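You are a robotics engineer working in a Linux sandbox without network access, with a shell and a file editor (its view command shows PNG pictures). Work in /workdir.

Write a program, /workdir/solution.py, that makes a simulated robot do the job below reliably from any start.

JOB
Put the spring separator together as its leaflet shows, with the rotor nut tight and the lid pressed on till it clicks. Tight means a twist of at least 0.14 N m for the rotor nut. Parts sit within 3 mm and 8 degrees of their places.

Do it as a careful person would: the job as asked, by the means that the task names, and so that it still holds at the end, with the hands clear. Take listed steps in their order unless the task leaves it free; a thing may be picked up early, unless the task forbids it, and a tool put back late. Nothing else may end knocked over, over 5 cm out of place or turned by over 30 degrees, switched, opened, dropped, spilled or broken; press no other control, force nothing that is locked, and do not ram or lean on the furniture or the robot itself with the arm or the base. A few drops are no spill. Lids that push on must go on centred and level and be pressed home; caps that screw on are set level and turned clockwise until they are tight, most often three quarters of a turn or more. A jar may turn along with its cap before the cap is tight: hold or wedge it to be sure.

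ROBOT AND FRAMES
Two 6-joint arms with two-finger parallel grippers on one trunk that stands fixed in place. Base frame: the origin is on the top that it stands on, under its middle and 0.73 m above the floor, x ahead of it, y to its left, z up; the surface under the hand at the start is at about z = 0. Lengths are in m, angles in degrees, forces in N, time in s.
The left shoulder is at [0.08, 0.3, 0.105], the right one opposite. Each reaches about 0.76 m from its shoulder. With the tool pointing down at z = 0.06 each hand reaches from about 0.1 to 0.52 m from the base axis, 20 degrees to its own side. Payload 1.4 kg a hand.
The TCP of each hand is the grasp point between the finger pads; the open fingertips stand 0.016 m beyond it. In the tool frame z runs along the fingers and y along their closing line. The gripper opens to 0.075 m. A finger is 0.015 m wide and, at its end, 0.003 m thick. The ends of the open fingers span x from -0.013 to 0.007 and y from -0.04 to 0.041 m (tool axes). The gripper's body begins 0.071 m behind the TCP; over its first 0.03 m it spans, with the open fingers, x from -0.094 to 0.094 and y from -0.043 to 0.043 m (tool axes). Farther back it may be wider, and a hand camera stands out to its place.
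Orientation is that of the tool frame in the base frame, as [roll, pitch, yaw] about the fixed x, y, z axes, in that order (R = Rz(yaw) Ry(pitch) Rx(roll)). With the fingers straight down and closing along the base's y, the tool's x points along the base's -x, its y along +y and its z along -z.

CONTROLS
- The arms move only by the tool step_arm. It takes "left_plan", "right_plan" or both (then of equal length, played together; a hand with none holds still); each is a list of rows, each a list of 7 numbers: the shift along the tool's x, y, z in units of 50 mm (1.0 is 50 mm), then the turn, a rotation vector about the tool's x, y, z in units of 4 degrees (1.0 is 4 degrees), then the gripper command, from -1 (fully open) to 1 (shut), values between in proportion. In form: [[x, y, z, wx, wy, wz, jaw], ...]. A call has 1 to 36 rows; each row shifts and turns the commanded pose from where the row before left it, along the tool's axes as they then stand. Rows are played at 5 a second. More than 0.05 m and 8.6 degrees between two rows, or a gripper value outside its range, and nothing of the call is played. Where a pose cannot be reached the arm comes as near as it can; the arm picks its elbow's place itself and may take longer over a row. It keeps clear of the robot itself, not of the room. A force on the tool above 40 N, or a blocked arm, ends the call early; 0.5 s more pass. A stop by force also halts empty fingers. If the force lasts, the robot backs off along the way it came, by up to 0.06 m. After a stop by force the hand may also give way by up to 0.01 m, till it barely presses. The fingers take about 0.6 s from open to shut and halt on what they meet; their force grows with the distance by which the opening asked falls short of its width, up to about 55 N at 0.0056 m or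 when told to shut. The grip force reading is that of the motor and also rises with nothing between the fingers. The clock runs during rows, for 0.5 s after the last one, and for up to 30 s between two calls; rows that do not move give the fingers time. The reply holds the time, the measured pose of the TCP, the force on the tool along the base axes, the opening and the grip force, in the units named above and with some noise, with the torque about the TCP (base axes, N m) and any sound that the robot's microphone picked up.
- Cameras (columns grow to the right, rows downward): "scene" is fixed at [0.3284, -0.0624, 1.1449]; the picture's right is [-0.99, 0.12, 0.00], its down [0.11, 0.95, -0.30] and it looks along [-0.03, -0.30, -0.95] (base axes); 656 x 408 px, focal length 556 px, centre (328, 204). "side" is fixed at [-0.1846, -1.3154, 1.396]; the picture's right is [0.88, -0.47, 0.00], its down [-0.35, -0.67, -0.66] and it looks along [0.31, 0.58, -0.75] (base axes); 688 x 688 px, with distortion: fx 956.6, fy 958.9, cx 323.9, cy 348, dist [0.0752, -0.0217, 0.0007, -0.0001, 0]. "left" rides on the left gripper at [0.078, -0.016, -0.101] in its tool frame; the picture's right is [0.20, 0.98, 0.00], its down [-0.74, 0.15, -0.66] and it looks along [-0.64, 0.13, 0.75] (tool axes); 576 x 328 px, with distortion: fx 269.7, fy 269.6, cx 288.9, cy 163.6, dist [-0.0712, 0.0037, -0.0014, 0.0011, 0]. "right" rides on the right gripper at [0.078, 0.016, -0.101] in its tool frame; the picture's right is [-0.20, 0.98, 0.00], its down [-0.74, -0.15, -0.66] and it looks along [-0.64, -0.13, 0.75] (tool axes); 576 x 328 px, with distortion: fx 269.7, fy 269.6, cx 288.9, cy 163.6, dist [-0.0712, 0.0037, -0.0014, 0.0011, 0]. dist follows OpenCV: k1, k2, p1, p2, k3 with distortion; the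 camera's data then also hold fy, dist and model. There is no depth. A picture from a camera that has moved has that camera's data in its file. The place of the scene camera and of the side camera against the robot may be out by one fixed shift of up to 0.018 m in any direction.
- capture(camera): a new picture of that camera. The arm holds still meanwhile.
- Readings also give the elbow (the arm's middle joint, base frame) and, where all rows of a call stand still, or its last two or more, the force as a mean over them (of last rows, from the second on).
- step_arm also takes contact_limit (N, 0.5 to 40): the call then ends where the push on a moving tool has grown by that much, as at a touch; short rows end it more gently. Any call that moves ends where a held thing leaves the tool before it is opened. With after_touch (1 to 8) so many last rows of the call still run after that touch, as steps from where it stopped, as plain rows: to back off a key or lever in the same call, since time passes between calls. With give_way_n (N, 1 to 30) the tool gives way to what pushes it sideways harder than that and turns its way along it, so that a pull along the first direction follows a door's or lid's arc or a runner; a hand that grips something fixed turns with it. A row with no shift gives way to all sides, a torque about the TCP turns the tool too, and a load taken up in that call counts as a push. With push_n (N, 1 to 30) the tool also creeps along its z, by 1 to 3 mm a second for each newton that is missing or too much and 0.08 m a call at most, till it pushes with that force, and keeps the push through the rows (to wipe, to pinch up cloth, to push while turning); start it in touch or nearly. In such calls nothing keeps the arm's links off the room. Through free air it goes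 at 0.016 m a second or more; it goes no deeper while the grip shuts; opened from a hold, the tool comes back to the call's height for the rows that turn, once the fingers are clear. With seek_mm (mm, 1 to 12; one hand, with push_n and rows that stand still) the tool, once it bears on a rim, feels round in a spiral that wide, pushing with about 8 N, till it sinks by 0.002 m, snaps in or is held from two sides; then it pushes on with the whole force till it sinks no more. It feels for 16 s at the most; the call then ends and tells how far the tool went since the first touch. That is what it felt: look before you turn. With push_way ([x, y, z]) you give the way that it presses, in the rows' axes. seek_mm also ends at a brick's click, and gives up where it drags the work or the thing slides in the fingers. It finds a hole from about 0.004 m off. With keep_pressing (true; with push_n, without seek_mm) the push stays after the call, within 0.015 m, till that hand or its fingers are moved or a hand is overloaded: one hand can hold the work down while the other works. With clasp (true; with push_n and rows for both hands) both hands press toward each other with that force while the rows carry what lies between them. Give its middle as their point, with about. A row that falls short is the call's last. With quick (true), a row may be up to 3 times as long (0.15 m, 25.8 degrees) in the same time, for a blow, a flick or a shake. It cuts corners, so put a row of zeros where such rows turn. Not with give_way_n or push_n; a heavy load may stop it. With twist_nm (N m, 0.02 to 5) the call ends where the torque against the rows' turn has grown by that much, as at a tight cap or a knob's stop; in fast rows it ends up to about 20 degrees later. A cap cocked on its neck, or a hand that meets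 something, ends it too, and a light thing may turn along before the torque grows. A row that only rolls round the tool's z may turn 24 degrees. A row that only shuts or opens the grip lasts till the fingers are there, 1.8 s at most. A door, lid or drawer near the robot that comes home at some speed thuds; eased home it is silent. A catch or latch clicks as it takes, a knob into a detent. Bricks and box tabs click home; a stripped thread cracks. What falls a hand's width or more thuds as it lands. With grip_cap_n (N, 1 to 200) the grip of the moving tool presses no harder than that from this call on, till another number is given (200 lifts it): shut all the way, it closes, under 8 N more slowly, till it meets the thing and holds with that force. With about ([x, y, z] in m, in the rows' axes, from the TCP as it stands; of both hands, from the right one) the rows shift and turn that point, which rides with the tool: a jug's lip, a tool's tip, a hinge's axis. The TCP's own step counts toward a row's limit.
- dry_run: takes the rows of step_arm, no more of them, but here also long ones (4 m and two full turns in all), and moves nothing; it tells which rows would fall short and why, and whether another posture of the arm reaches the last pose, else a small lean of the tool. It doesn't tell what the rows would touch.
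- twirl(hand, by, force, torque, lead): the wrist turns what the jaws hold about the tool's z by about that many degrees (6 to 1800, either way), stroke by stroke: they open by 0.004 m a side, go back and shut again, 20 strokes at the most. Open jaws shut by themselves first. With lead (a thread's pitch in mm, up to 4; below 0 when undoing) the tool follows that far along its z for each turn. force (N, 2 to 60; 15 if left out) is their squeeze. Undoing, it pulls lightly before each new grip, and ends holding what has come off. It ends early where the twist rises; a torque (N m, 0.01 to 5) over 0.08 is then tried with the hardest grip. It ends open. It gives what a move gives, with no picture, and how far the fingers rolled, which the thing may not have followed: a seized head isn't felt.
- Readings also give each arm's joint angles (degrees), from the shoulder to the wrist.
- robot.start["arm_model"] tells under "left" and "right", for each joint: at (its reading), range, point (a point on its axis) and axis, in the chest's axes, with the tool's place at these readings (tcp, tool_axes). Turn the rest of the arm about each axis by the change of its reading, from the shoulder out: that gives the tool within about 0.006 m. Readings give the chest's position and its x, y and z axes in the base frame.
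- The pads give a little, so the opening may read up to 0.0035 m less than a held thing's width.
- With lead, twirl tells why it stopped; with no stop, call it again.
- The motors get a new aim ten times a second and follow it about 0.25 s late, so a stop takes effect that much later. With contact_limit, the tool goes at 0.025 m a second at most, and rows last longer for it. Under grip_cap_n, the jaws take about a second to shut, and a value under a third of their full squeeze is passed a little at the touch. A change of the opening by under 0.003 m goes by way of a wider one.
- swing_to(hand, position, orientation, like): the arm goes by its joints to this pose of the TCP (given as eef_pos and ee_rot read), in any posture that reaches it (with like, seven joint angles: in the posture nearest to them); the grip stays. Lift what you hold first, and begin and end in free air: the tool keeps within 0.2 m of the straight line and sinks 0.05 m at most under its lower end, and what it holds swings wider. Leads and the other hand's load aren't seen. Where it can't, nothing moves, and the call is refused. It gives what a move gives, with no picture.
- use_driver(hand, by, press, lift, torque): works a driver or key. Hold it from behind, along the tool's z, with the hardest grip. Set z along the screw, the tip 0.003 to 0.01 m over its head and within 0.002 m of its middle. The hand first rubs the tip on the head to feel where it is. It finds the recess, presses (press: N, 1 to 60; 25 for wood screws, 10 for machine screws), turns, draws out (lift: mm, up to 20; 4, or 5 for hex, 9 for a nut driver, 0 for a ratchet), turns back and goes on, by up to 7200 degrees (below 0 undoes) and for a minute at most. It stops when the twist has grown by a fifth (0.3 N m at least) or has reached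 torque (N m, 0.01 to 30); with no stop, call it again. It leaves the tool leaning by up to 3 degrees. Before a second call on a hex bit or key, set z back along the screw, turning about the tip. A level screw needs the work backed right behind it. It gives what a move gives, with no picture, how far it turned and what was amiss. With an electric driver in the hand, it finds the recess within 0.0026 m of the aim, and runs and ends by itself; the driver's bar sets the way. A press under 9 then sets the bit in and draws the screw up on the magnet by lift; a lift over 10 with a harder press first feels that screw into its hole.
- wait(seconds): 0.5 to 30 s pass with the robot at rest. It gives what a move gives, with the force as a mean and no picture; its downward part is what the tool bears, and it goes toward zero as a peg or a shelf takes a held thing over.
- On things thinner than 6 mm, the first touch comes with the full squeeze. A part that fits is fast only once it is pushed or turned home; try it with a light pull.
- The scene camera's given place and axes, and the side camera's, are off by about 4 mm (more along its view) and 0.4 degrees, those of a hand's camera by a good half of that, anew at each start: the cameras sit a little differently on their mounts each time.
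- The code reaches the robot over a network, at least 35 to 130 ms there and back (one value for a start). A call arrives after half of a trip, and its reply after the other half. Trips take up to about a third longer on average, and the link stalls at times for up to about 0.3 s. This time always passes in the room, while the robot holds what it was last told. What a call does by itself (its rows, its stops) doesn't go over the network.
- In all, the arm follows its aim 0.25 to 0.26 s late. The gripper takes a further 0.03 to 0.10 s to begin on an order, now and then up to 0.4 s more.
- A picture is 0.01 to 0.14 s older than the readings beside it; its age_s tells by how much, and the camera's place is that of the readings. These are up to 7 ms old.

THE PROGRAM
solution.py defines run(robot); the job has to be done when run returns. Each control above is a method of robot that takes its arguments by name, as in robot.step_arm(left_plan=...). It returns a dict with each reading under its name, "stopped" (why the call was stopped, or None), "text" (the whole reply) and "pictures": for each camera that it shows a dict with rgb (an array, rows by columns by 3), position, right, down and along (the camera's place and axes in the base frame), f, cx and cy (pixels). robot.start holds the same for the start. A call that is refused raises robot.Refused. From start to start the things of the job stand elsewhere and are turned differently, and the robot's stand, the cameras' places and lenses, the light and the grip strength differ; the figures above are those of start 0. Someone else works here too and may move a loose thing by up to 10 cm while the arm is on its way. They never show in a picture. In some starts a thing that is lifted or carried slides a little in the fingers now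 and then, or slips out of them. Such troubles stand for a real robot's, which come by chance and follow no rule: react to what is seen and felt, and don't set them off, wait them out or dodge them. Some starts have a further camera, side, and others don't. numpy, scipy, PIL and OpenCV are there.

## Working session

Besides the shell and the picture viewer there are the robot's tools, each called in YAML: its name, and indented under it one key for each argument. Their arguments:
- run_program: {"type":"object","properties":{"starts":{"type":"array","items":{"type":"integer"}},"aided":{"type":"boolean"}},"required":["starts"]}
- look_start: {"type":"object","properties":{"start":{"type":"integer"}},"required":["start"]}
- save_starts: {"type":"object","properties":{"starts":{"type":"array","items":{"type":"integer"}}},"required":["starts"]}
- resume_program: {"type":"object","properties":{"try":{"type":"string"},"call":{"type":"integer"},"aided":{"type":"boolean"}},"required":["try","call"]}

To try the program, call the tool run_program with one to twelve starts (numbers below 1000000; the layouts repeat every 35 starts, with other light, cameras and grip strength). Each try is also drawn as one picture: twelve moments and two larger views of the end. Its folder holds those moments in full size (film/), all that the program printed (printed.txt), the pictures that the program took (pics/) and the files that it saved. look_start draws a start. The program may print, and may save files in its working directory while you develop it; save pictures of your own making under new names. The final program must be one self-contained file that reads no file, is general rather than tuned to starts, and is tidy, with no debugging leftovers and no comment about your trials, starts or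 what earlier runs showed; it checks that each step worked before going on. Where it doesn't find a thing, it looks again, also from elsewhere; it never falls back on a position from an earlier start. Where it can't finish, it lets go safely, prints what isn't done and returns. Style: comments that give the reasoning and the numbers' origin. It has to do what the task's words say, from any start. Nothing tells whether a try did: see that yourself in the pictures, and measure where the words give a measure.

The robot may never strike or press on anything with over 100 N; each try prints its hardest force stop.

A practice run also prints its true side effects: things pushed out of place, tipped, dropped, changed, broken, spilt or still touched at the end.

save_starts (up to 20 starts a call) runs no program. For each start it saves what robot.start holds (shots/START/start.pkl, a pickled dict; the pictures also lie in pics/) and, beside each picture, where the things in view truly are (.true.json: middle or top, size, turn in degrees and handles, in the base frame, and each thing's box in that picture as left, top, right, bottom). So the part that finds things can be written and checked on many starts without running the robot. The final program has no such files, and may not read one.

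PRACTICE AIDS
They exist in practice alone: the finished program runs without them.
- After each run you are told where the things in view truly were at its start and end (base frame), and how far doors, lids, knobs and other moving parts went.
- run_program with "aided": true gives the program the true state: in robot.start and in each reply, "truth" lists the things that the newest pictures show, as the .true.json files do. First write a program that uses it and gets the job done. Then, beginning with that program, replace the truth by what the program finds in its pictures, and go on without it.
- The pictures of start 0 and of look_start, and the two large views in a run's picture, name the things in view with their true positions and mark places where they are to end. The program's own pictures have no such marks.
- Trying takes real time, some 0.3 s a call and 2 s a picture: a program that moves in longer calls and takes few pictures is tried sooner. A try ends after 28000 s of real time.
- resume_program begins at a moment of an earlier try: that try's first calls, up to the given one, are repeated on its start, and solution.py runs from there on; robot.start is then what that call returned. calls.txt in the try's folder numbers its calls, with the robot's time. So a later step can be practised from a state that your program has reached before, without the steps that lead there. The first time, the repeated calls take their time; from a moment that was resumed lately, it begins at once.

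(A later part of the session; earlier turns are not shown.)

```bash
cd /workdir; wc -l src/*.py; ls runs; ls dev; cat src/p1_math.py src/p2_shapes.py
```

```text
   89 src/p1_math.py
  192 src/p2_shapes.py
  264 src/p3_view.py
  285 src/p4_arm.py
  170 src/p5_world.py
  159 src/p6_look.py
  252 src/p7_plan.py
  231 src/p8_work.py
   51 src/p9_debug.py
 1693 total
002_start1
004_start1
005_start5
006_start12
007_start2
008_start12
009_start12
010_start12
011_start12
012_start12
013_start5
014_start4
015_start4
016_start4
016_start5
Cs5.pkl
ba.py
ba5.pkl
ba5b.pkl
base0.py
build.sh
calls.py
core0.py
exp1.py
exp2.py
exp3.py
grip0.py
grip1.py
held.py
hues.pkl
kerr.py
kin.py
lag.py
lay.py
m.png
m2.png
model1.py
mont.py
pics.py
replay.py
sc0.png
sc1.png
sc2.png
show.py
sol.py
t1.py
t10.py
t11.py
t12.py
t13.py
t2.py
t3.py
t4.pkl
t4.py
t4b.py
t5.py
t6.py
t7.py
t8.py
t9.py
util.py
vis0.py
zoom.py
"""Put the spring separator together: cup, rotor, nut, drum, gate, lid, hopper.

The program keeps a model of every part and fits it to the edges in its
pictures. The same fits tell how far each arm truly is from its readings, which
is what lets it enter fits of under a millimetre.

Lengths are in mm and angles in degrees, except in the calls to the robot.
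Poses are 4 x 4 matrices; most helpers also take stacks of them.
"""
from functools import cached_property
from itertools import product
from typing import NamedTuple

import cv2
import numpy as np
from scipy.spatial import ConvexHull
from scipy.spatial.transform import Rotation

X, Y, Z = np.eye(3)


class Setback(Exception):
    """A step did not work; the caller may look again and retry."""


# ---------------------------------------------------------------- poses

def motion(twist):
    """The pose with this shift (first three) and rotation vector (last three)."""
    twist = np.asarray(twist, float)
    T = np.zeros(twist.shape[:-1] + (4, 4))
    turns = Rotation.from_rotvec(twist[..., 3:].reshape(-1, 3), degrees=True)
    T[..., :3, :3] = turns.as_matrix().reshape(twist.shape[:-1] + (3, 3))
    T[..., :3, 3] = twist[..., :3]
    T[..., 3, 3] = 1
    return T


def twist_of(T):
    turns = Rotation.from_matrix(T[..., :3, :3].reshape(-1, 3, 3)).as_rotvec(degrees=True)
    return np.concatenate([T[..., :3, 3], turns.reshape(T.shape[:-2] + (3,))], -1)


def shift(by):
    by = np.asarray(by, float)
    return motion(np.concatenate([by, 0 * by], -1))


def turn(axis, angle):
    by = np.asarray(angle, float)[..., None] * axis
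    return motion(np.concatenate([0 * by, by], -1))


def frame(axes, metres):
    """The pose with these three axes (rounded, so made square again) at this place."""
    T = shift(1000 * np.asarray(metres))
    T[:3, :3] = Rotation.from_matrix(np.transpose(axes)).as_matrix()
    return T


def inverse(T):
    return np.linalg.inv(T)


def apply(T, points):
    return points @ np.swapaxes(T[..., :3, :3], -1, -2) + T[..., None, :3, 3]


def length(v):
    return np.linalg.norm(v, axis=-1)


def unit(v):
    return v / np.maximum(length(v), 1e-12)[..., None]


def angle_between(a, b):
    return np.degrees(np.arccos(np.clip((a * b).sum(-1), -1, 1)))


def between(A, B, parts):
    """Poses on the straight way from A to B, at these parts of it."""
    step = twist_of(inverse(A) @ B)
    return A @ motion(np.multiply.outer(parts, step))


DOWN = turn(Y, 180)  # fingers down, closing along y, the camera toward -x


# ---------------------------------------------------------------- shapes

class Shape:
    """Turned profiles and convex blocks, with points along their sharp edges."""

    def __init__(self, pitch=2.0):
        self.pitch = pitch
        self.points, self.tangents = np.zeros((0, 3)), np.zeros((0, 3))
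        self.cones = np.zeros((0, 6))  # centre x, y, then r, z at both ends
        self.profiles, self.blocks = [], []
        self.low, self.high = np.full(3, np.inf), np.full(3, -np.inf)

    def _edge(self, points, tangents):
        self.points = np.vstack([self.points, points])
        self.tangents = np.vstack([self.tangents, np.broadcast_to(tangents, points.shape)])

    def _enclose(self, corners):
        self.low = np.minimum(self.low, np.min(corners, 0))
        self.high = np.maximum(self.high, np.max(corners, 0))

    def lines(self, corners):
        for a, b in zip(np.array(corners[:-1], float), np.array(corners[1:], float)):
            n = max(1, round(length(b - a) / self.pitch))
            self._edge(a + np.outer((np.arange(n) + 0.5) / n, b - a), unit(b - a))
        return self

    def loop(self, corners):
        return self.lines(corners + corners[:1])

    def turned(self, profile, at=(0, 0), smooth=(), gap=0):
        """A closed (r, z) profile; its corners are edges, but for `smooth` ones and a `gap` toward +x."""
        self.profiles.append((np.array(at), np.array(profile, float)))
        for i, ((r, z), end) in enumerate(zip(profile, profile[1:] + profile[:1])):
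            self._enclose([(at[0] - r, at[1] - r, z), (at[0] + r, at[1] + r, z)])
            if r or end[0]:
                self.cones = np.vstack([self.cones, [*at, r, z, *end]])
            if r and i not in smooth:
                n = max(12, round(2 * np.pi * r / self.pitch))
                a = np.radians(gap + (360 - 2 * gap) * (np.arange(n) + 0.5) / n)
                self._edge(np.c_[at[0] + r * np.cos(a), at[1] + r * np.sin(a), z + 0 * a],
                           np.c_[-np.sin(a), np.cos(a), 0 * a])
        return self

    def block(self, corners):
        self._enclose(corners)
        self.blocks.append(np.unique(ConvexHull(corners).equations.round(6), axis=0))
        return self

    def box(self, xs, ys, zs, yaw=0):
        corners = apply(turn(Z, yaw), np.array([(x, y, z) for x in xs for y in ys for z in zs], float))
        for i in range(8):
            for bit in (1, 2, 4):
                if not i & bit:
                    self.lines([corners[i], corners[i + bit]])
        return self.block(corners)

    @property
    def middle(self):
        return (self.low + self.high) / 2

    @property
    def radius(self):
        return length(self.high - self.low) / 2

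    def edges(self, eye):
        """The sharp edges and the flanks of the round walls, as seen from `eye`."""
        points, tangents = [self.points], [self.tangents]
        for x, y, r0, z0, r1, z1 in self.cones[self.cones[:, 5] - self.cones[:, 3] > 2]:
            slope = (r1 - r0) / (z1 - z0)
            cosine = (r0 + slope * (eye[2] - z0)) / np.hypot(eye[0] - x, eye[1] - y)
            if abs(cosine) < 1:
                z = np.arange(z0 + self.pitch / 2, z1, self.pitch) - z0
                for a in np.arctan2(eye[1] - y, eye[0] - x) + np.arccos(cosine) * np.array([-1, 1]):
                    out = np.array([np.cos(a), np.sin(a), 0])
                    points.append([x, y, z0] + r0 * out + np.outer(z, Z + slope * out))
                    tangents.append(np.tile(unit(Z + slope * out), (len(z), 1)))
        return np.vstack(points), np.vstack(tangents)

    def hides(self, eye, points):
        """Which points have this shape between them and the eye."""
        way, far = unit(points - eye), length(points - eye) - 0.8
        hidden = np.zeros(len(points), bool)
        with np.errstate(all='ignore'):
            for x, y, r0, z0, r1, z1 in self.cones:
                ex, ey = eye[0] - x, eye[1] - y
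                if z0 == z1:
                    t = (z0 - eye[2]) / way[:, 2]
                    r = np.hypot(ex + t * way[:, 0], ey + t * way[:, 1])
                    hidden |= (t > 0) & (t < far) & ((r - r0) * (r - r1) < 0)
                    continue
                slope = (r1 - r0) / (z1 - z0)
                r = r0 + slope * (eye[2] - z0)
                a = 1 - (1 + slope ** 2) * way[:, 2] ** 2
                b = way @ [ex, ey, -slope * r]
                root = np.sqrt(b * b - a * (ex * ex + ey * ey - r * r))
                for t in ((-b - root) / a, (-b + root) / a):
                    z = eye[2] + t * way[:, 2]
                    hidden |= (t > 0) & (t < far) & ((z - z0) * (z - z1) < 0)
            for planes in self.blocks:
                slant = way @ planes[:, :3].T
                t = -(planes[:, :3] @ eye + planes[:, 3]) / slant
                enter, leave = np.where(slant < 0, t, 0).max(1), np.where(slant > 0, t, np.inf).min(1)
                hidden |= (enter < leave) & (enter < far)
        return hidden

    def distance(self, points):
        """How far the points are outside the shape (negative inside)."""
        best = np.full(len(points), np.inf)
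        for at, a in self.profiles:
            p = np.c_[length(points[:, :2] - at), points[:, 2]][:, None] - a
            side = np.roll(a, -1, 0) - a
            along = np.clip((p * side).sum(-1) / (side * side).sum(-1), 0, 1)
            crosses = (p[..., 1] >= 0) != (p[..., 1] >= side[:, 1])
            left = (side[:, 0] * p[..., 1] - side[:, 1] * p[..., 0]) * side[:, 1] > 0
            inside = (crosses & left).sum(1) % 2
            best = np.minimum(best, length(p - along[..., None] * side).min(1) * (1 - 2 * inside))
        for planes in self.blocks:
            d = points @ planes[:, :3].T + planes[:, 3]
            best = np.minimum(best, length(np.maximum(d, 0)) + np.minimum(d.max(1), 0))
        return best


# The sizes were measured on the parts by fitting these models to close pictures
# from many sides. Each model stands upright, with z = 0 at its foot.

def base_shape():
    """The origin is under the shaft; +x points to the cup's ring and the notch."""
    s = Shape().box((-54.2, 134.2), (-51.6, 51.6), (0, 5.5))
    s.turned([(0, 5.5), (47, 5.5), (47, 78), (42.7, 78), (41, 76), (41, 70), (0, 70)], smooth=(4,), gap=12)
    for y in (-1, 1):
        s.lines([(41.9, 8.1 * y, 78), (46.2, 8.9 * y, 78)])
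        for x in (-45.3, 125.3):
            s.turned([(0, 5.5), (3.5, 5.5), (3.5, 8.5), (0, 8.5)], at=(x, 42.7 * y), smooth=(1,))
    s.turned([(26, 5.5), (30.5, 5.5), (30.5, 12), (27.5, 12), (26, 10)], at=(98, 0), smooth=(3,))
    s.turned([(0, 70), (9, 70), (9, 73), (0, 73)])
    s.box((-4, 4), (-4, 4), (73, 95))
    return s.turned([(0, 95), (3, 95), (3, 108.8), (0, 108.8)])


def cup_shape():
    return Shape().turned([(0, 0), (24.6, 0), (27.5, 55), (24.4, 55), (21.5, 3), (0, 3)], smooth=(4,))


def rotor_shape():
    s = Shape(1.5).turned([(0, 0), (32, 0), (32, 3.9), (10, 3.9), (10, 25.8), (0, 25.8)])
    s.loop([(4.36 * x, 4.36 * y, 25.8) for x, y in ((1, 1), (-1, 1), (-1, -1), (1, -1))])
    for yaw in (0, 90, 180, 270):
        s.box((9, 30.9), (-1.4, 1.4), (3.9, 12.7), yaw)
    return s


def nut_shape():
    """A knurled head with a chamfer, on a collar."""
    return Shape(1.2).turned([(3.25, 0), (9.5, 0), (9.5, 3), (12.2, 3), (12.2, 13), (11.4, 14), (3.25, 14)],
                             smooth=(0, 1, 2))


def drum_shape():
    """+x runs along the chute; the key sits under its root."""
    s = Shape().turned([(37.5, 0), (40, 0), (40, 62), (37.5, 62)])
    s.box((38, 104), (-12, 12), (26, 47.5)).box((38, 47.1), (-6.6, 6.6), (0, 14))
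    return s.loop([(68 + 2.2 * x, 9.1 * y, 47.5) for x, y in ((1, 1), (-1, 1), (-1, -1), (1, -1))])


def gate_shape():
    """The blade is thin along x and has an eye near its end."""
    s = Shape(1.2).box((-5.6, 5.6), (-10.8, 10.8), (21.7, 37)).box((-1.5, 1.5), (-8.3, 8.3), (0, 21.7))
    for x in (-1.5, 1.5):
        s.loop([(x, 3.3 * np.cos(a), 6.3 + 3.3 * np.sin(a)) for a in np.arange(12) * np.pi / 6])
    return s


def lid_shape():
    return Shape().turned([(11.3, 0), (36, 0), (36, 7.2), (42, 7.2), (42, 11), (16, 11), (16, 27),
                           (12.5, 27), (11.3, 25.4)], smooth=(0, 2, 7))


def hopper_shape():
    return Shape(1.5).turned([(7.6, 0), (10.2, 0), (10.2, 14.5), (14.8, 14.5), (14.8, 18.6), (28, 36),
                              (28, 46), (24.9, 46), (24.9, 36), (7.6, 18.9)], smooth=(0, 2, 4))


def rest_shape():
    return Shape().box((-19.8, 19.8), (1.75, 17.9), (0, 13.8)).box((-19.8, 19.8), (-17.9, -1.75), (0, 13.8))


def leaflet_shape():
    """An A3 sheet that leans back toward +x on its stand; the origin is under its lower edge."""
    sheet = [(0, -210, 1), (0, 210, 1), (135, 210, 265), (135, -210, 265)]
    return Shape(8).loop(sheet).block(sheet + [(193, -210, 0), (193, 210, 0)])
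```

```bash
cd /workdir; cat src/p4_arm.py
```

```text
# ---------------------------------------------------------------- cameras and arms

class FixedCamera:
    """The scene or side camera: up to 18 mm and about 0.4 degrees from its given place."""

    def __init__(self, name, picture):
        self.name = name
        self.given = frame([picture['right'], picture['down'], picture['along']], picture['position'])
        self.spread = np.array([10, 10, 10, 0.4, 0.4, 0.4])
        self.errors = np.zeros(6)

    def camera(self, joints, errors):
        return self.given @ motion(errors + 0 * joints)


def finger_points():
    """One finger, with y counted outward from its pad: a plate, 12 mm wide and 3 thick at the tip.

    Its front edge is straight, its back slants at 45 degrees and it thickens
    toward the root, as side pictures of the gripper show.
    """
    points = []
    for z in (16, 13, 10, 6, 2, -3, -9, -16, -24, -32, -42, -52, -60):
        back = np.interp(-z, [-16, 32, 42], [-9, -58, -92])
        thick = np.interp(-z, [-16, 17, 52], [3, 10, 27])
        for x in np.linspace(back, 4, 2 + int((4 - back) / (5 if z > -10 else 10))):
            points += [(x, 0, z), (x, thick, z)]
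    return np.array(points)


FINGER = finger_points()
TIP = 16       # the fingertips, beyond the TCP
TIP_MIDDLE = -2.5  # their middle, along the tool's x
STIFFNESS = np.array([80, 80, 80, 40, 10, 10])  # of the joints, in N m per radian
WIDEST = 75    # the full opening
PALM = np.array([(x, y, -72, 15) for x in (-82, -58, -34, -10) for y in (-40, -14, 14, 40)]
                + [(-44, 0, z, 31) for z in (-100, -130, -160, -190)])
PALM_FACE = np.array([(x, y, z) for x in (-94, -4) for y in (-66, 66) for z in (-62, -90)])
# The post between the arms: a round foot, then a tube that leans back.
POLE = np.array([(0, 0, z, 54) for z in (10, 40)] + [(-0.36 * (z - 90), 0, z, 34) for z in range(90, 600, 35)])


class Chain:
    """The kinematics of one arm as its readings have them."""

    def __init__(self, start, side):
        model, chest = start['arm_model'][side], np.array(start['chest position'])
        real = [i for i, (low, high) in enumerate(model['range']) if high > low]
        self.at, self.limits = np.array(model['at'])[real], np.array(model['range'])[real]
        self.points = P = 1000 * (np.array(model['point'])[real] + chest)
        self.axes = A = unit(np.array(model['axis'])[real])
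        self.tool = frame(model['tool_axes'], np.array(model['tcp']) + chest)
        # A turning base, three parallel hinges, and two wrist axes that meet: this has a closed inverse.
        wrist = P[5] + A[5] * ((P[4] - P[5]) @ A[5])
        self.wrist = apply(inverse(self.tool), wrist[None])[0]
        out = unit((wrist - P[0]) * [1, 1, 0])
        across = np.cross(Z, out)
        self.shoulder = (P[1] - P[0]) @ out, P[1][2]
        self.links = [length(np.cross(P[i + 1] - P[i], across)) for i in (1, 2)]
        self.links.append(abs((wrist - P[3]) @ np.cross(across, A[4])))
        pointing = self.tool[:3, 2]
        self.signs = np.sign([A[0] @ Z, *(A[1:4] @ across), A[4] @ np.cross(pointing, across), A[5] @ pointing])
        self.zero = self.at - self.signs * self._angles(self.tool)
        # Balls that hold the links, each with the joint that carries it; the wrist's motor stands out along its axis.
        balls = [(0, P[0] * [1, 1, 0] + h * Z, 42) for h in (30, 70, 110)]
        balls += [(i, P[i] + t * (P[i + 1] - P[i]), 38) for i in (1, 2) for t in np.linspace(0, 1, 7)]
        above = np.cross(unit(P[3] - P[2]), across)  # the forearm leaves the elbow 60 mm above this line
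        balls += [(2, P[2] + t * (P[3] - P[2]) + 60 * (1 - t) * above, 38) for t in (0.15, 0.35, 0.55)]
        balls += [(3, wrist + d * unit(P[4] - wrist), 33) for d in (45, 75)]
        self.carriers, self.balls, self.radii = map(np.array, zip(*balls))

    def _angles(self, T):
        R = T[..., :3, :3]
        wrist = T[..., :3, 3] + R @ self.wrist - self.points[0] * [1, 1, 0]
        out = unit(wrist * [1, 1, 0])
        across, pointing = np.cross(Z, out), R[..., 2]
        pitch = np.arctan2((pointing * out).sum(-1), -pointing[..., 2])
        aside = np.arcsin(np.clip((pointing * across).sum(-1), -1, 1))
        upper, fore, last = self.links
        r = length(wrist[..., :2]) - last * np.sin(pitch) - self.shoulder[0]
        h = wrist[..., 2] + last * np.cos(pitch) - self.shoulder[1]
        span = np.hypot(r, h)
        with np.errstate(invalid='ignore'):
            lift = np.arctan2(r, h) - np.arccos((upper ** 2 + span ** 2 - fore ** 2) / (2 * upper * span))
            elbow = np.arccos((span ** 2 - upper ** 2 - fore ** 2) / (2 * upper * fore))
        hinge = out * np.cos(pitch)[..., None] + Z * np.sin(pitch)[..., None]
        roll = np.arctan2((R[..., 1] * hinge).sum(-1), -(R[..., 0] * hinge).sum(-1))
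        swing = np.arctan2(out[..., 1], out[..., 0])
        return np.degrees(np.stack([swing, lift, elbow, np.pi - pitch - lift - elbow, aside, roll], -1))

    def joints_for(self, T):
        """The joint angles for tool poses; NaN where the arm is too short."""
        return self.zero + self.signs * self._angles(T)

    def margin(self, joints):
        """Degrees to the nearest end of a joint."""
        return np.nan_to_num(np.minimum(joints - self.limits[:, 0], self.limits[:, 1] - joints).min(-1), nan=-99)

    def moved(self, joints):
        """How each link has moved since the start."""
        F = turn(self.axes, joints - self.at)
        F[..., :3, 3] = self.points - (F[..., :3, :3] @ self.points[..., None])[..., 0]
        for i in range(1, 6):
            F[..., i, :, :] = F[..., i - 1, :, :] @ F[..., i, :, :]
        return F

    def forward(self, joints):
        return self.moved(joints)[..., 5, :, :] @ self.tool

    def loads(self, joints):
        """The torque of the arm's own weight on each joint (N m), from rough masses of the links."""
        F, P = self.moved(joints), self.points
        masses = np.array([0, 1.2, 1.0, 0.45, 0.4, 0.7])
        middles = np.vstack([(P[:-1] + P[1:]) / 2, apply(self.tool, np.array([[-40.0, 0, -100]]))])
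        middles, points = (apply(F, p[:, None])[..., 0, :] for p in (middles, P))
        beyond = np.triu(np.ones((6, 6))) * masses
        levers = beyond @ middles - beyond.sum(1)[:, None] * points
        axes = (F[..., :3, :3] @ self.axes[..., None])[..., 0]
        return (axes * np.cross(levers, -9.81e-3 * Z)).sum(-1)


class Arm:
    """An arm with what is known of its errors. Poses here are true ones; the robot gets them as it reads them."""

    # The errors, with how large they may be: the foot's shift and tilt, each
    # joint's zero, how much it gives per N m, and the camera's seat on the hand.
    FOOT, ZERO, GIVE, SEAT = slice(0, 6), slice(6, 12), slice(12, 18), slice(18, 24)
    spread = np.array([6, 6, 3, 0.6, 0.6, 0.01,
                       1, 1, 1, 3, 3, 3,
                       0.001, 0.1, 0.1, 0.4, 0.4, 0.4,
                       2, 2, 4, 0.4, 0.4, 0.4])

    def __init__(self, robot, side):
        self.robot, self.name = robot, side
        self.chain = Chain(robot.start, side)
        picture = robot.start['pictures'][side]
        self.seat = inverse(self.chain.tool) @ frame(
            [picture['right'], picture['down'], picture['along']], picture['position'])
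        lens = self.seat[:3, 3] - 12 * self.seat[:3, 2]
        stalk = [(*(lens * [t, t, 1]), 8) for t in (0, 0.2, 0.4, 0.6)]
        self.body = np.vstack([PALM, stalk, [(*lens, 21)]])
        self.foot = self.chain.points[0] * [1, 1, 0]
        self.errors = np.zeros(len(self.spread))
        self.gap = WIDEST   # the opening that is asked for
        self.load = None    # the thing in the fingers
        self.grip = None    # and its pose in the tool's frame
        self.read(robot.start)
        self.aim = self.chain.forward(self.joints)  # the pose that the motors are told

    def read(self, reply):
        self.reply = reply
        R = Rotation.from_euler('xyz', reply[self.name + '_ee_rot'], degrees=True).as_matrix()
        self.joints = self.chain.joints_for(frame(R.T, reply[self.name + '_eef_pos']))
        self.opening = 1000 * reply[self.name + '_opening']
        self.force = np.array(reply[self.name + '_ft_force'])

    def _bent(self, joints, errors):
        return joints + errors[..., self.ZERO] + errors[..., self.GIVE] * self.chain.loads(joints)

    def _stand(self, errors):
        return shift(self.foot) @ motion(errors[..., self.FOOT]) @ shift(-self.foot)

    def tool(self, joints, errors=None):
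        errors = self.errors if errors is None else errors
        return self._stand(errors) @ self.chain.forward(self._bent(joints, errors))

    def camera(self, joints, errors):
        return self.tool(joints, errors) @ self.seat @ motion(errors[..., self.SEAT])

    @property
    def pose(self):
        return self.tool(self.joints)

    @property
    def told(self):
        """Where the tool would be if the soft joints didn't trail their command."""
        return self.tool(self.chain.joints_for(self.aim))

    @property
    def eye(self):
        """The camera's pose in the tool's frame."""
        return self.seat @ motion(self.errors[self.SEAT])

    def joints_for(self, T):
        """The readings at which the tool truly is at T."""
        bent = self.chain.joints_for(inverse(self._stand(self.errors)) @ T)
        known = np.nan_to_num(bent)
        joints = known
        for _ in range(3):
            joints = joints + known - self._bent(joints, self.errors)
        return joints + 0 * bent

    def eased(self, T, pivot=None):
        """T, tipped outward just enough for the wrist's range, which ends first high up.

        The pivot (tool frame) stays put: the load's foot, or else the fingertips.
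        """
        if pivot is None:
            pivot = self.grip[:3, 3] if self.load else TIP * Z
        point = T[..., :3, 3] + (T[..., :3, :3] @ pivot[..., None])[..., 0]
        axis, tip, eased = np.cross(unit((point - self.foot) * [1, 1, 0]), Z), 0, T
        for _ in range(3):
            over = np.nan_to_num(self.joints_for(eased)[..., 3] - self.chain.limits[3, 1] + 2)
            tip = np.clip(tip + over / 1.5, 0, 10)  # a degree of lean unbends the wrist by about 1.5
            eased = shift(point) @ turn(axis, tip) @ shift(-point) @ T
        return eased

    def link_balls(self, joints):
        F = self._stand(self.errors) @ self.chain.moved(self._bent(joints, self.errors))
        return apply(F[..., self.chain.carriers, :, :], self.chain.balls[:, None])[..., 0, :]

    @staticmethod
    def fingers(gap):
        one = FINGER + gap / 2 * Y
        return one, one * [1, -1, 1]

    def hand(self, gap):
        """Balls (x, y, z, radius) that stand for the hand, in the tool's frame."""
        points = np.vstack(self.fingers(gap))
        return np.vstack([np.c_[points, np.zeros(len(points))], self.body])

    def outside(self):
        """The same for the hand as it is, with its load."""
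        if not self.load:
            return self.hand(self.gap)
        points = apply(self.grip, self.load.shape.points[::6])
        return np.vstack([np.c_[points, np.zeros(len(points))], self.hand(self.opening)])

    def balls(self):
        """Balls for the whole arm as it stands, in the base frame."""
        hand = self.hand(self.opening)
        return np.vstack([np.c_[apply(self.pose, hand[:, :3]), hand[:, 3]],
                          np.c_[self.link_balls(self.joints), self.chain.radii]])

    def springs(self, force, torque=0 * Z):
        """How far the joints' command has to lead them (degrees) to press on the load's foot like this (N, N m)."""
        F = self.chain.moved(self.joints)
        axes, points = (F[:, :3, :3] @ self.chain.axes[..., None])[..., 0], apply(F, self.chain.points[:, None])[:, 0]
        levers = ((self.pose @ self.grip)[:3, 3] - points) / 1000
        return np.degrees((axes * (np.cross(levers, force) + torque)).sum(1) / STIFFNESS)

    def play(self, path, **options):
        """Go through these joint readings, one a row; tells whether the last was reached without a stop."""
        path = np.reshape(path, (-1, 6))
        if self.chain.margin(path).min() < -1:
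            raise Setback('the %s arm does not reach that far' % self.name)
        poses = np.vstack([self.aim[None], self.chain.forward(path)])
        steps = twist_of(inverse(poses[:-1]) @ poses[1:]) / [50, 50, 50, 4, 4, 4]
        rows = np.c_[steps, np.full(len(steps), 1 - 2 * self.gap / WIDEST)].tolist()
        for first in range(0, len(rows), 36):
            self.read(self.robot.step_arm(**{self.name + '_plan': rows[first:first + 36]}, **options))
            if self.reply['stopped'] or any('out of reach' in key for key in self.reply):
                self.aim = self.chain.forward(self.joints)
                return False
        self.aim = poses[-1]
        return True

    def line(self, goal, step=6, **options):
        """Tell the tool to go straight to a pose, by `step` mm (or degrees) a row at most."""
        told = self.told
        count = int(length(twist_of(inverse(told) @ goal).reshape(2, 3)).max() / step) + 1
        return self.play(self.joints_for(between(told, goal, np.arange(1, count + 1) / count)), **options)

    def settle(self, goal, within=0.8):
        """Go to a pose in free air, and take out what the joints trail by."""
        goal = self.eased(goal)
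        self.line(goal)
        for _ in range(6):
            miss = twist_of(inverse(self.pose) @ goal)
            if length(miss[:3]) < within:
                return
            self.line(self.told @ motion(0.8 * miss))

    def jaws(self, gap, **options):
        self.gap = gap
        self.play([self.chain.joints_for(self.aim)] * 3, **options)

    def joint_line(self, start, end, step=30):
        """Readings from `start` to `end`, so close that no row goes over `step` mm or 7 degrees."""
        poses = self.chain.forward(np.linspace(start, end, 21))
        moves = twist_of(inverse(poses[:-1]) @ poses[1:])
        count = 20 * max(length(moves[:, :3]).max() / step, length(moves[:, 3:]).max() / 7)
        return np.linspace(start, end, int(count) + 2)[1:]
```

```bash
cd /workdir; cat src/p8_work.py src/p9_debug.py
```

```text
# ---------------------------------------------------------------- the work

class Insertion:
    """Small moves of a held part at its seat."""

    def __init__(self, arm, turned):
        self.arm, self.part, self.turned = arm, arm.load, turned
        self.lead = np.zeros(6)  # what the command has to be off for the part to be on its mark

    @property
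    def seat(self):
        return self.part.place @ self.turned

    @property
    def offset(self):
        """How the part lies to its seat: x, y, its height, and its turns."""
        return twist_of(inverse(self.seat) @ self.arm.pose @ self.arm.grip)

    def joints(self, height, offsets=np.zeros(6)):
        arm = self.arm
        return arm.joints_for(shift(self.lead[:3]) @ arm.eased(self.seat @ shift(height * Z) @ motion(offsets) @ inverse(arm.grip)))

    def note(self, what):
        arm = self.arm
        log('   ' + what, self.offset, 'lead', self.lead[:3], 'F', arm.force, 'M', arm.reply[arm.name + '_ft_torque'], 'lag', arm.joints - arm.chain.joints_for(arm.aim), 'open %.1f' % arm.opening, arm.reply['stopped'] or '', extra(arm.reply))

    def hover(self, height):
        """Go to `height` over the seat and learn from the miss; gives how far to the side the part is."""
        arm = self.arm
        arm.play(arm.joint_line(arm.chain.joints_for(arm.aim), self.joints(height), 6))
        miss = height * Z - self.offset[:3]
        self.note('hover %.1f' % height)
        self.lead[:3] = np.clip(self.lead[:3] + 0.6 * self.seat[:3, :3] @ miss, -4, 4)
        return length(miss[:2])

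    def press(self, force, radius=0):
        """Push down, and rub round in a spiral of this radius with a little twist to and fro."""
        t = np.linspace(0, 1, 31)[1:] if radius else np.ones(2)
        swell = radius * np.minimum(1.25 * t, 5 - 5 * t)
        rub = swell[:, None] * np.c_[np.cos(8 * np.pi * t), np.sin(8 * np.pi * t), np.zeros((len(t), 3)), np.sin(5 * np.pi * t)]
        self.arm.play(self.joints(self.offset[2], rub) + self.arm.springs(-force * Z))
        self.note('press %.1f %.1f' % (force, radius))

    def twist(self, yaws, force):
        height, self.turned = self.offset[2], turn(Z, yaws[-1])
        self.arm.play(self.joints(height, np.outer(yaws - yaws[-1], np.eye(6)[5])) + self.arm.springs(-force * Z))
        self.note('twist %.0f' % yaws[-1])


class Fitter:
    def __init__(self, robot):
        self.world = World(robot)
        self.planner = Planner(self.world)
        self.calibrated = set()

    def travel(self, arm, joints):
        if not arm.play(self.planner.way(arm, joints)):
            raise Setback('the %s arm was stopped on its way' % arm.name)

    def park(self, arm, swing=0):
        self.travel(arm, np.r_[swing, DRAWN_IN, 0])

    def look_from_above(self):
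        for camera in self.world.cameras:
            self.world.look(camera, search=True)

    def take_stock(self):
        world = self.world
        for camera in world.cameras:
            world.look(camera, world.robot.start['pictures'][camera.name], search=True)
        for arm in world.arms[::-1]:
            self.park(arm)
        if len(world.things) < 11:
            self.look_from_above()

    def calibrate(self, arm, thing):
        """Look at a thing from postures that differ as much as they can: this shows the arm's errors."""
        postures = self.planner.vantages(arm, thing.middle, (210, 250), 35)
        chosen = [np.abs(postures - arm.joints).max(1).argmin()]
        for _ in range(6):
            chosen.append(length((postures[:, None] - postures[chosen]) * [1, 1, 1, 1, 1, 0.5]).min(1).argmax())
        for joints in sorted(postures[chosen], key=lambda joints: joints[5]):
            self.travel(arm, joints)
            self.world.look(arm)
        self.calibrated.add(arm)

    def inspect(self, arm, thing):
        postures = self.planner.vantages(arm, thing.middle, (220, 260))
        self.travel(arm, postures[np.abs(postures - arm.joints).max(1).argmin()])
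        self.world.look(arm, search=True)

    def pick(self, arm, part, hold):
        def tool():
            return part.pose @ hold.turned @ hold.grasp.pose

        arm.gap = hold.gap
        self.travel(arm, arm.joints_for(arm.eased(tool() @ shift(-0.7 * BACK * Z))))
        self.world.look(arm)
        arm.line(arm.eased(tool() @ shift(-20 * Z)))
        arm.settle(tool() @ shift(-14 * Z), 2)
        arm.settle(tool(), 1.2)
        # The pads centre the part and square it up; along them it stays where it was.
        off = twist_of(inverse(arm.pose) @ tool())
        arm.jaws(0)
        log('shut', off, arm.opening, arm.reply[arm.name + '_gripper_force'], twist_of(inverse(arm.pose) @ tool()))
        arm.load, part.spot = part, None
        arm.grip = motion(off * [1, 0, 1, 0, 1, 0]) @ inverse(hold.turned @ hold.grasp.pose)
        arm.line(arm.eased(shift(RISE * Z) @ arm.told))
        self.world.follow_load(self.world.look(arm))

    def bring(self, arm, place, rise):
        """Carry the load to `rise` over a place; gives the turn of it that suits the arm best."""
        part = arm.load
        grasp = Grasp(inverse(arm.grip), arm.opening, 0)
        _, hold = Station(self.planner, arm, part, place, rise, self.planner.scene(), [grasp]).carry()
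        if not hold:
            raise Setback('the %s cannot be put there as it is held' % part.name)
        self.travel(arm, arm.joints_for(arm.eased(shift(rise * Z) @ place @ hold.turned @ grasp.pose)))
        self.world.follow_load(self.world.look(arm))
        return hold

    def release(self, arm, gap, place, spread):
        part = arm.load
        arm.line(arm.pose)
        arm.jaws(gap)
        arm.load, part.spot = None, Spot(place, spread)
        arm.line(arm.eased(arm.pose @ shift(-0.7 * BACK * Z)))
        self.world.look(arm)
        log('released', part.name, part.spot and twist_of(inverse(place) @ part.pose))

    def put_down(self, arm, place):
        hold = self.bring(arm, place, RISE)
        seat = place @ hold.turned
        level = seat @ inverse(arm.grip)
        arm.settle(shift(5 * Z) @ level, 2)
        arm.line(shift(-7 * Z) @ arm.told)
        self.release(arm, hold.gap, seat, STANDING * [0.1, 0.1, 1, 1, 1, 0.2])

    def enter(self, job, entry, sink=2.5):
        """Centre the part just over an entry and push it in."""
        for attempt in range(4):
            job.hover(entry + 6)
            self.world.follow_load(self.world.look(job.arm))
            for height in (3, 2, 1.5, 1.5, 1.5, 1.5):
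                if job.hover(entry + height) < 0.5 and height < 3:
                    break
            for radius in (0, 0, 3, 5):
                job.press(2.5, radius)
                if job.offset[2] < entry - sink:
                    return
        raise Setback('the %s does not go in' % job.arm.load.name)

    def stroke(self, arm, place, grip):
        """The turns about the place's z, every 6 degrees, of the longest clockwise stroke with this grip."""
        yaws = np.arange(360, -360, -6)
        tools = place @ turn(Z, yaws) @ inverse(grip)
        able = arm.chain.margin(arm.joints_for(tools)) > 1
        runs = np.split(yaws, np.flatnonzero(~able))
        return max(runs, key=len)[1:]

    def screw(self, job, gap):
        arm = job.arm
        yaws = self.stroke(arm, job.part.place @ shift(10 * Z), arm.grip)
        log('stroke', yaws[0], yaws[-1])
        for stroke in range(12):
            for yaw in np.array_split(yaws, len(yaws) // 5):
                job.twist(yaw, 2.5)
                if abs(arm.reply[arm.name + '_ft_torque'][2]) > 0.3:
                    return
            z = job.offset[2]
            self.world.follow_load(self.world.look(arm))
            if stroke == 0 and z > 9: return
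            arm.line(arm.pose)
            arm.jaws(gap)
            arm.play(arm.joints_for(job.part.place @ shift(z * Z) @ turn(Z, yaws[::-1]) @ inverse(arm.grip)))
            job.turned = turn(Z, yaws[0])
            arm.settle(job.seat @ shift(z * Z) @ inverse(arm.grip), 1.2)
            arm.jaws(0)

    def insert(self, arm):
        part, world = arm.load, self.world
        hold = self.bring(arm, part.place, part.over)
        job = Insertion(arm, hold.turned)
        if part is world.nut:
            job.turned = turn(Z, self.stroke(arm, part.place @ shift(10 * Z), arm.grip)[0])
            arm.play(arm.joint_line(arm.chain.joints_for(arm.aim), arm.joints_for(arm.eased(job.seat @ shift(part.over * Z) @ inverse(arm.grip)))))
            self.enter(job, 10, 0.8)
            job.press(3); job.press(3)
            self.screw(job, hold.gap)
        else:
            for entry in part.entries:
                self.enter(job, entry, 4 if part is world.gate else 2.5)
                if part is world.gate: world.follow_load(world.look(arm)); log('drum', twist_of(inverse(world.drum.place) @ world.drum.pose))
            for force in (3, 3, 3, 3) + (5, 8, 11, 14, 17, 20, 24, 28) * (part is world.lid):
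                job.press(force)
                if part is world.lid and extra(arm.reply): break
        world.follow_load(world.look(arm))
        part.seated = True
        self.release(arm, hold.gap, job.seat, SEATED)

    def fit(self, part):
        world = self.world
        for _ in range(8):
            if part.seated:
                return
            if not part.spot:
                self.park(world.main)
                self.look_from_above()
            arm, moved, hold, stop = self.planner.next_move(part)
            log('ERRAND', arm.name, moved.name, 'seat' if stop is None else stop[:3, 3], 'w', hold.grasp.width, 'gap', hold.gap, 't', arm.reply['t'])
            if arm not in self.calibrated:
                self.calibrate(arm, moved)
            if arm not in moved.spot.seen_by:
                self.inspect(arm, moved)
                continue
            self.pick(arm, moved, hold)
            if stop is None:
                self.insert(arm)
            else:
                self.put_down(arm, stop)
                if arm is not world.main:
                    self.park(arm)


def main(robot):
    fitter = Fitter(robot)
    fitter.take_stock()
    fitter.calibrate(fitter.world.main, fitter.world.base)
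    for part in fitter.world.parts:
        fitter.fit(part)
    fitter.park(fitter.world.main)


# DEBUG
import pickle, time, traceback
np.set_printoptions(linewidth=200, suppress=True, precision=2)
VERBOSE = True
LOG = []
def log(*a):
    if VERBOSE: LOG.append(' '.join(map(str, a)))
    if VERBOSE == 2: print(LOG[-1])

def extra(r):
    return {k: v for k, v in r.items() if k not in ('t', 'stopped', 'text', 'pictures', 'truth', 'taken') and not k.startswith(('left', 'right', 'chest'))} or ''

class Recorder:
    def __init__(s, robot):
        s.robot, s.start, s.Refused, s.calls = robot, robot.start, robot.Refused, []
    def __getattr__(s, name):
        def call(**k):
            try:
                r = getattr(s.robot, name)(**k)
            except s.Refused as e:
                s.calls.append((name, k, str(e))); raise
            c = dict(r); c['pictures'] = {n: {**p, 'rgb': cv2.imencode('.png', p['rgb'])[1]} for n, p in r.get('pictures', {}).items()}
            s.calls.append((name, k, c))
            if name == 'capture': log('[%d]' % len(s.calls))
            return r
        return call
    def save(s):
        with open('log.txt', 'w') as f: f.write('\n'.join(LOG) + '\n')
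        with open('rec.pkl', 'wb') as f: pickle.dump((dict(s.start), s.calls), f)
        with open('states.pkl', 'wb') as f: pickle.dump(STATES, f)

STATES = {}
_view = World.view
def _spy(w, rig, picture=None):
    v = _view(w, rig, picture)
    if hasattr(w.robot, 'calls'):
        everything = [w.base, w.rest] + w.leaflets + w.parts
        STATES[len(w.robot.calls)] = dict(errors=[r.errors.copy() for r in w.arms + w.cameras], poses=[t.spot and (t.pose.copy(), t.seated) for t in everything],
            arms=[(a.joints, a.opening, a.load and everything.index(a.load), a.grip) for a in w.arms])
    return v
World.view = _spy

def run(robot):
    robot = Recorder(robot); t0 = time.time(), time.process_time()
    try: main(robot)
    except Exception:
        log(traceback.format_exc()); print(traceback.format_exc()[-600:])
    print('calls', len(robot.calls), 'real %.0f cpu %.0f' % (time.time() - t0[0], time.process_time() - t0[1]))
    robot.save()
```

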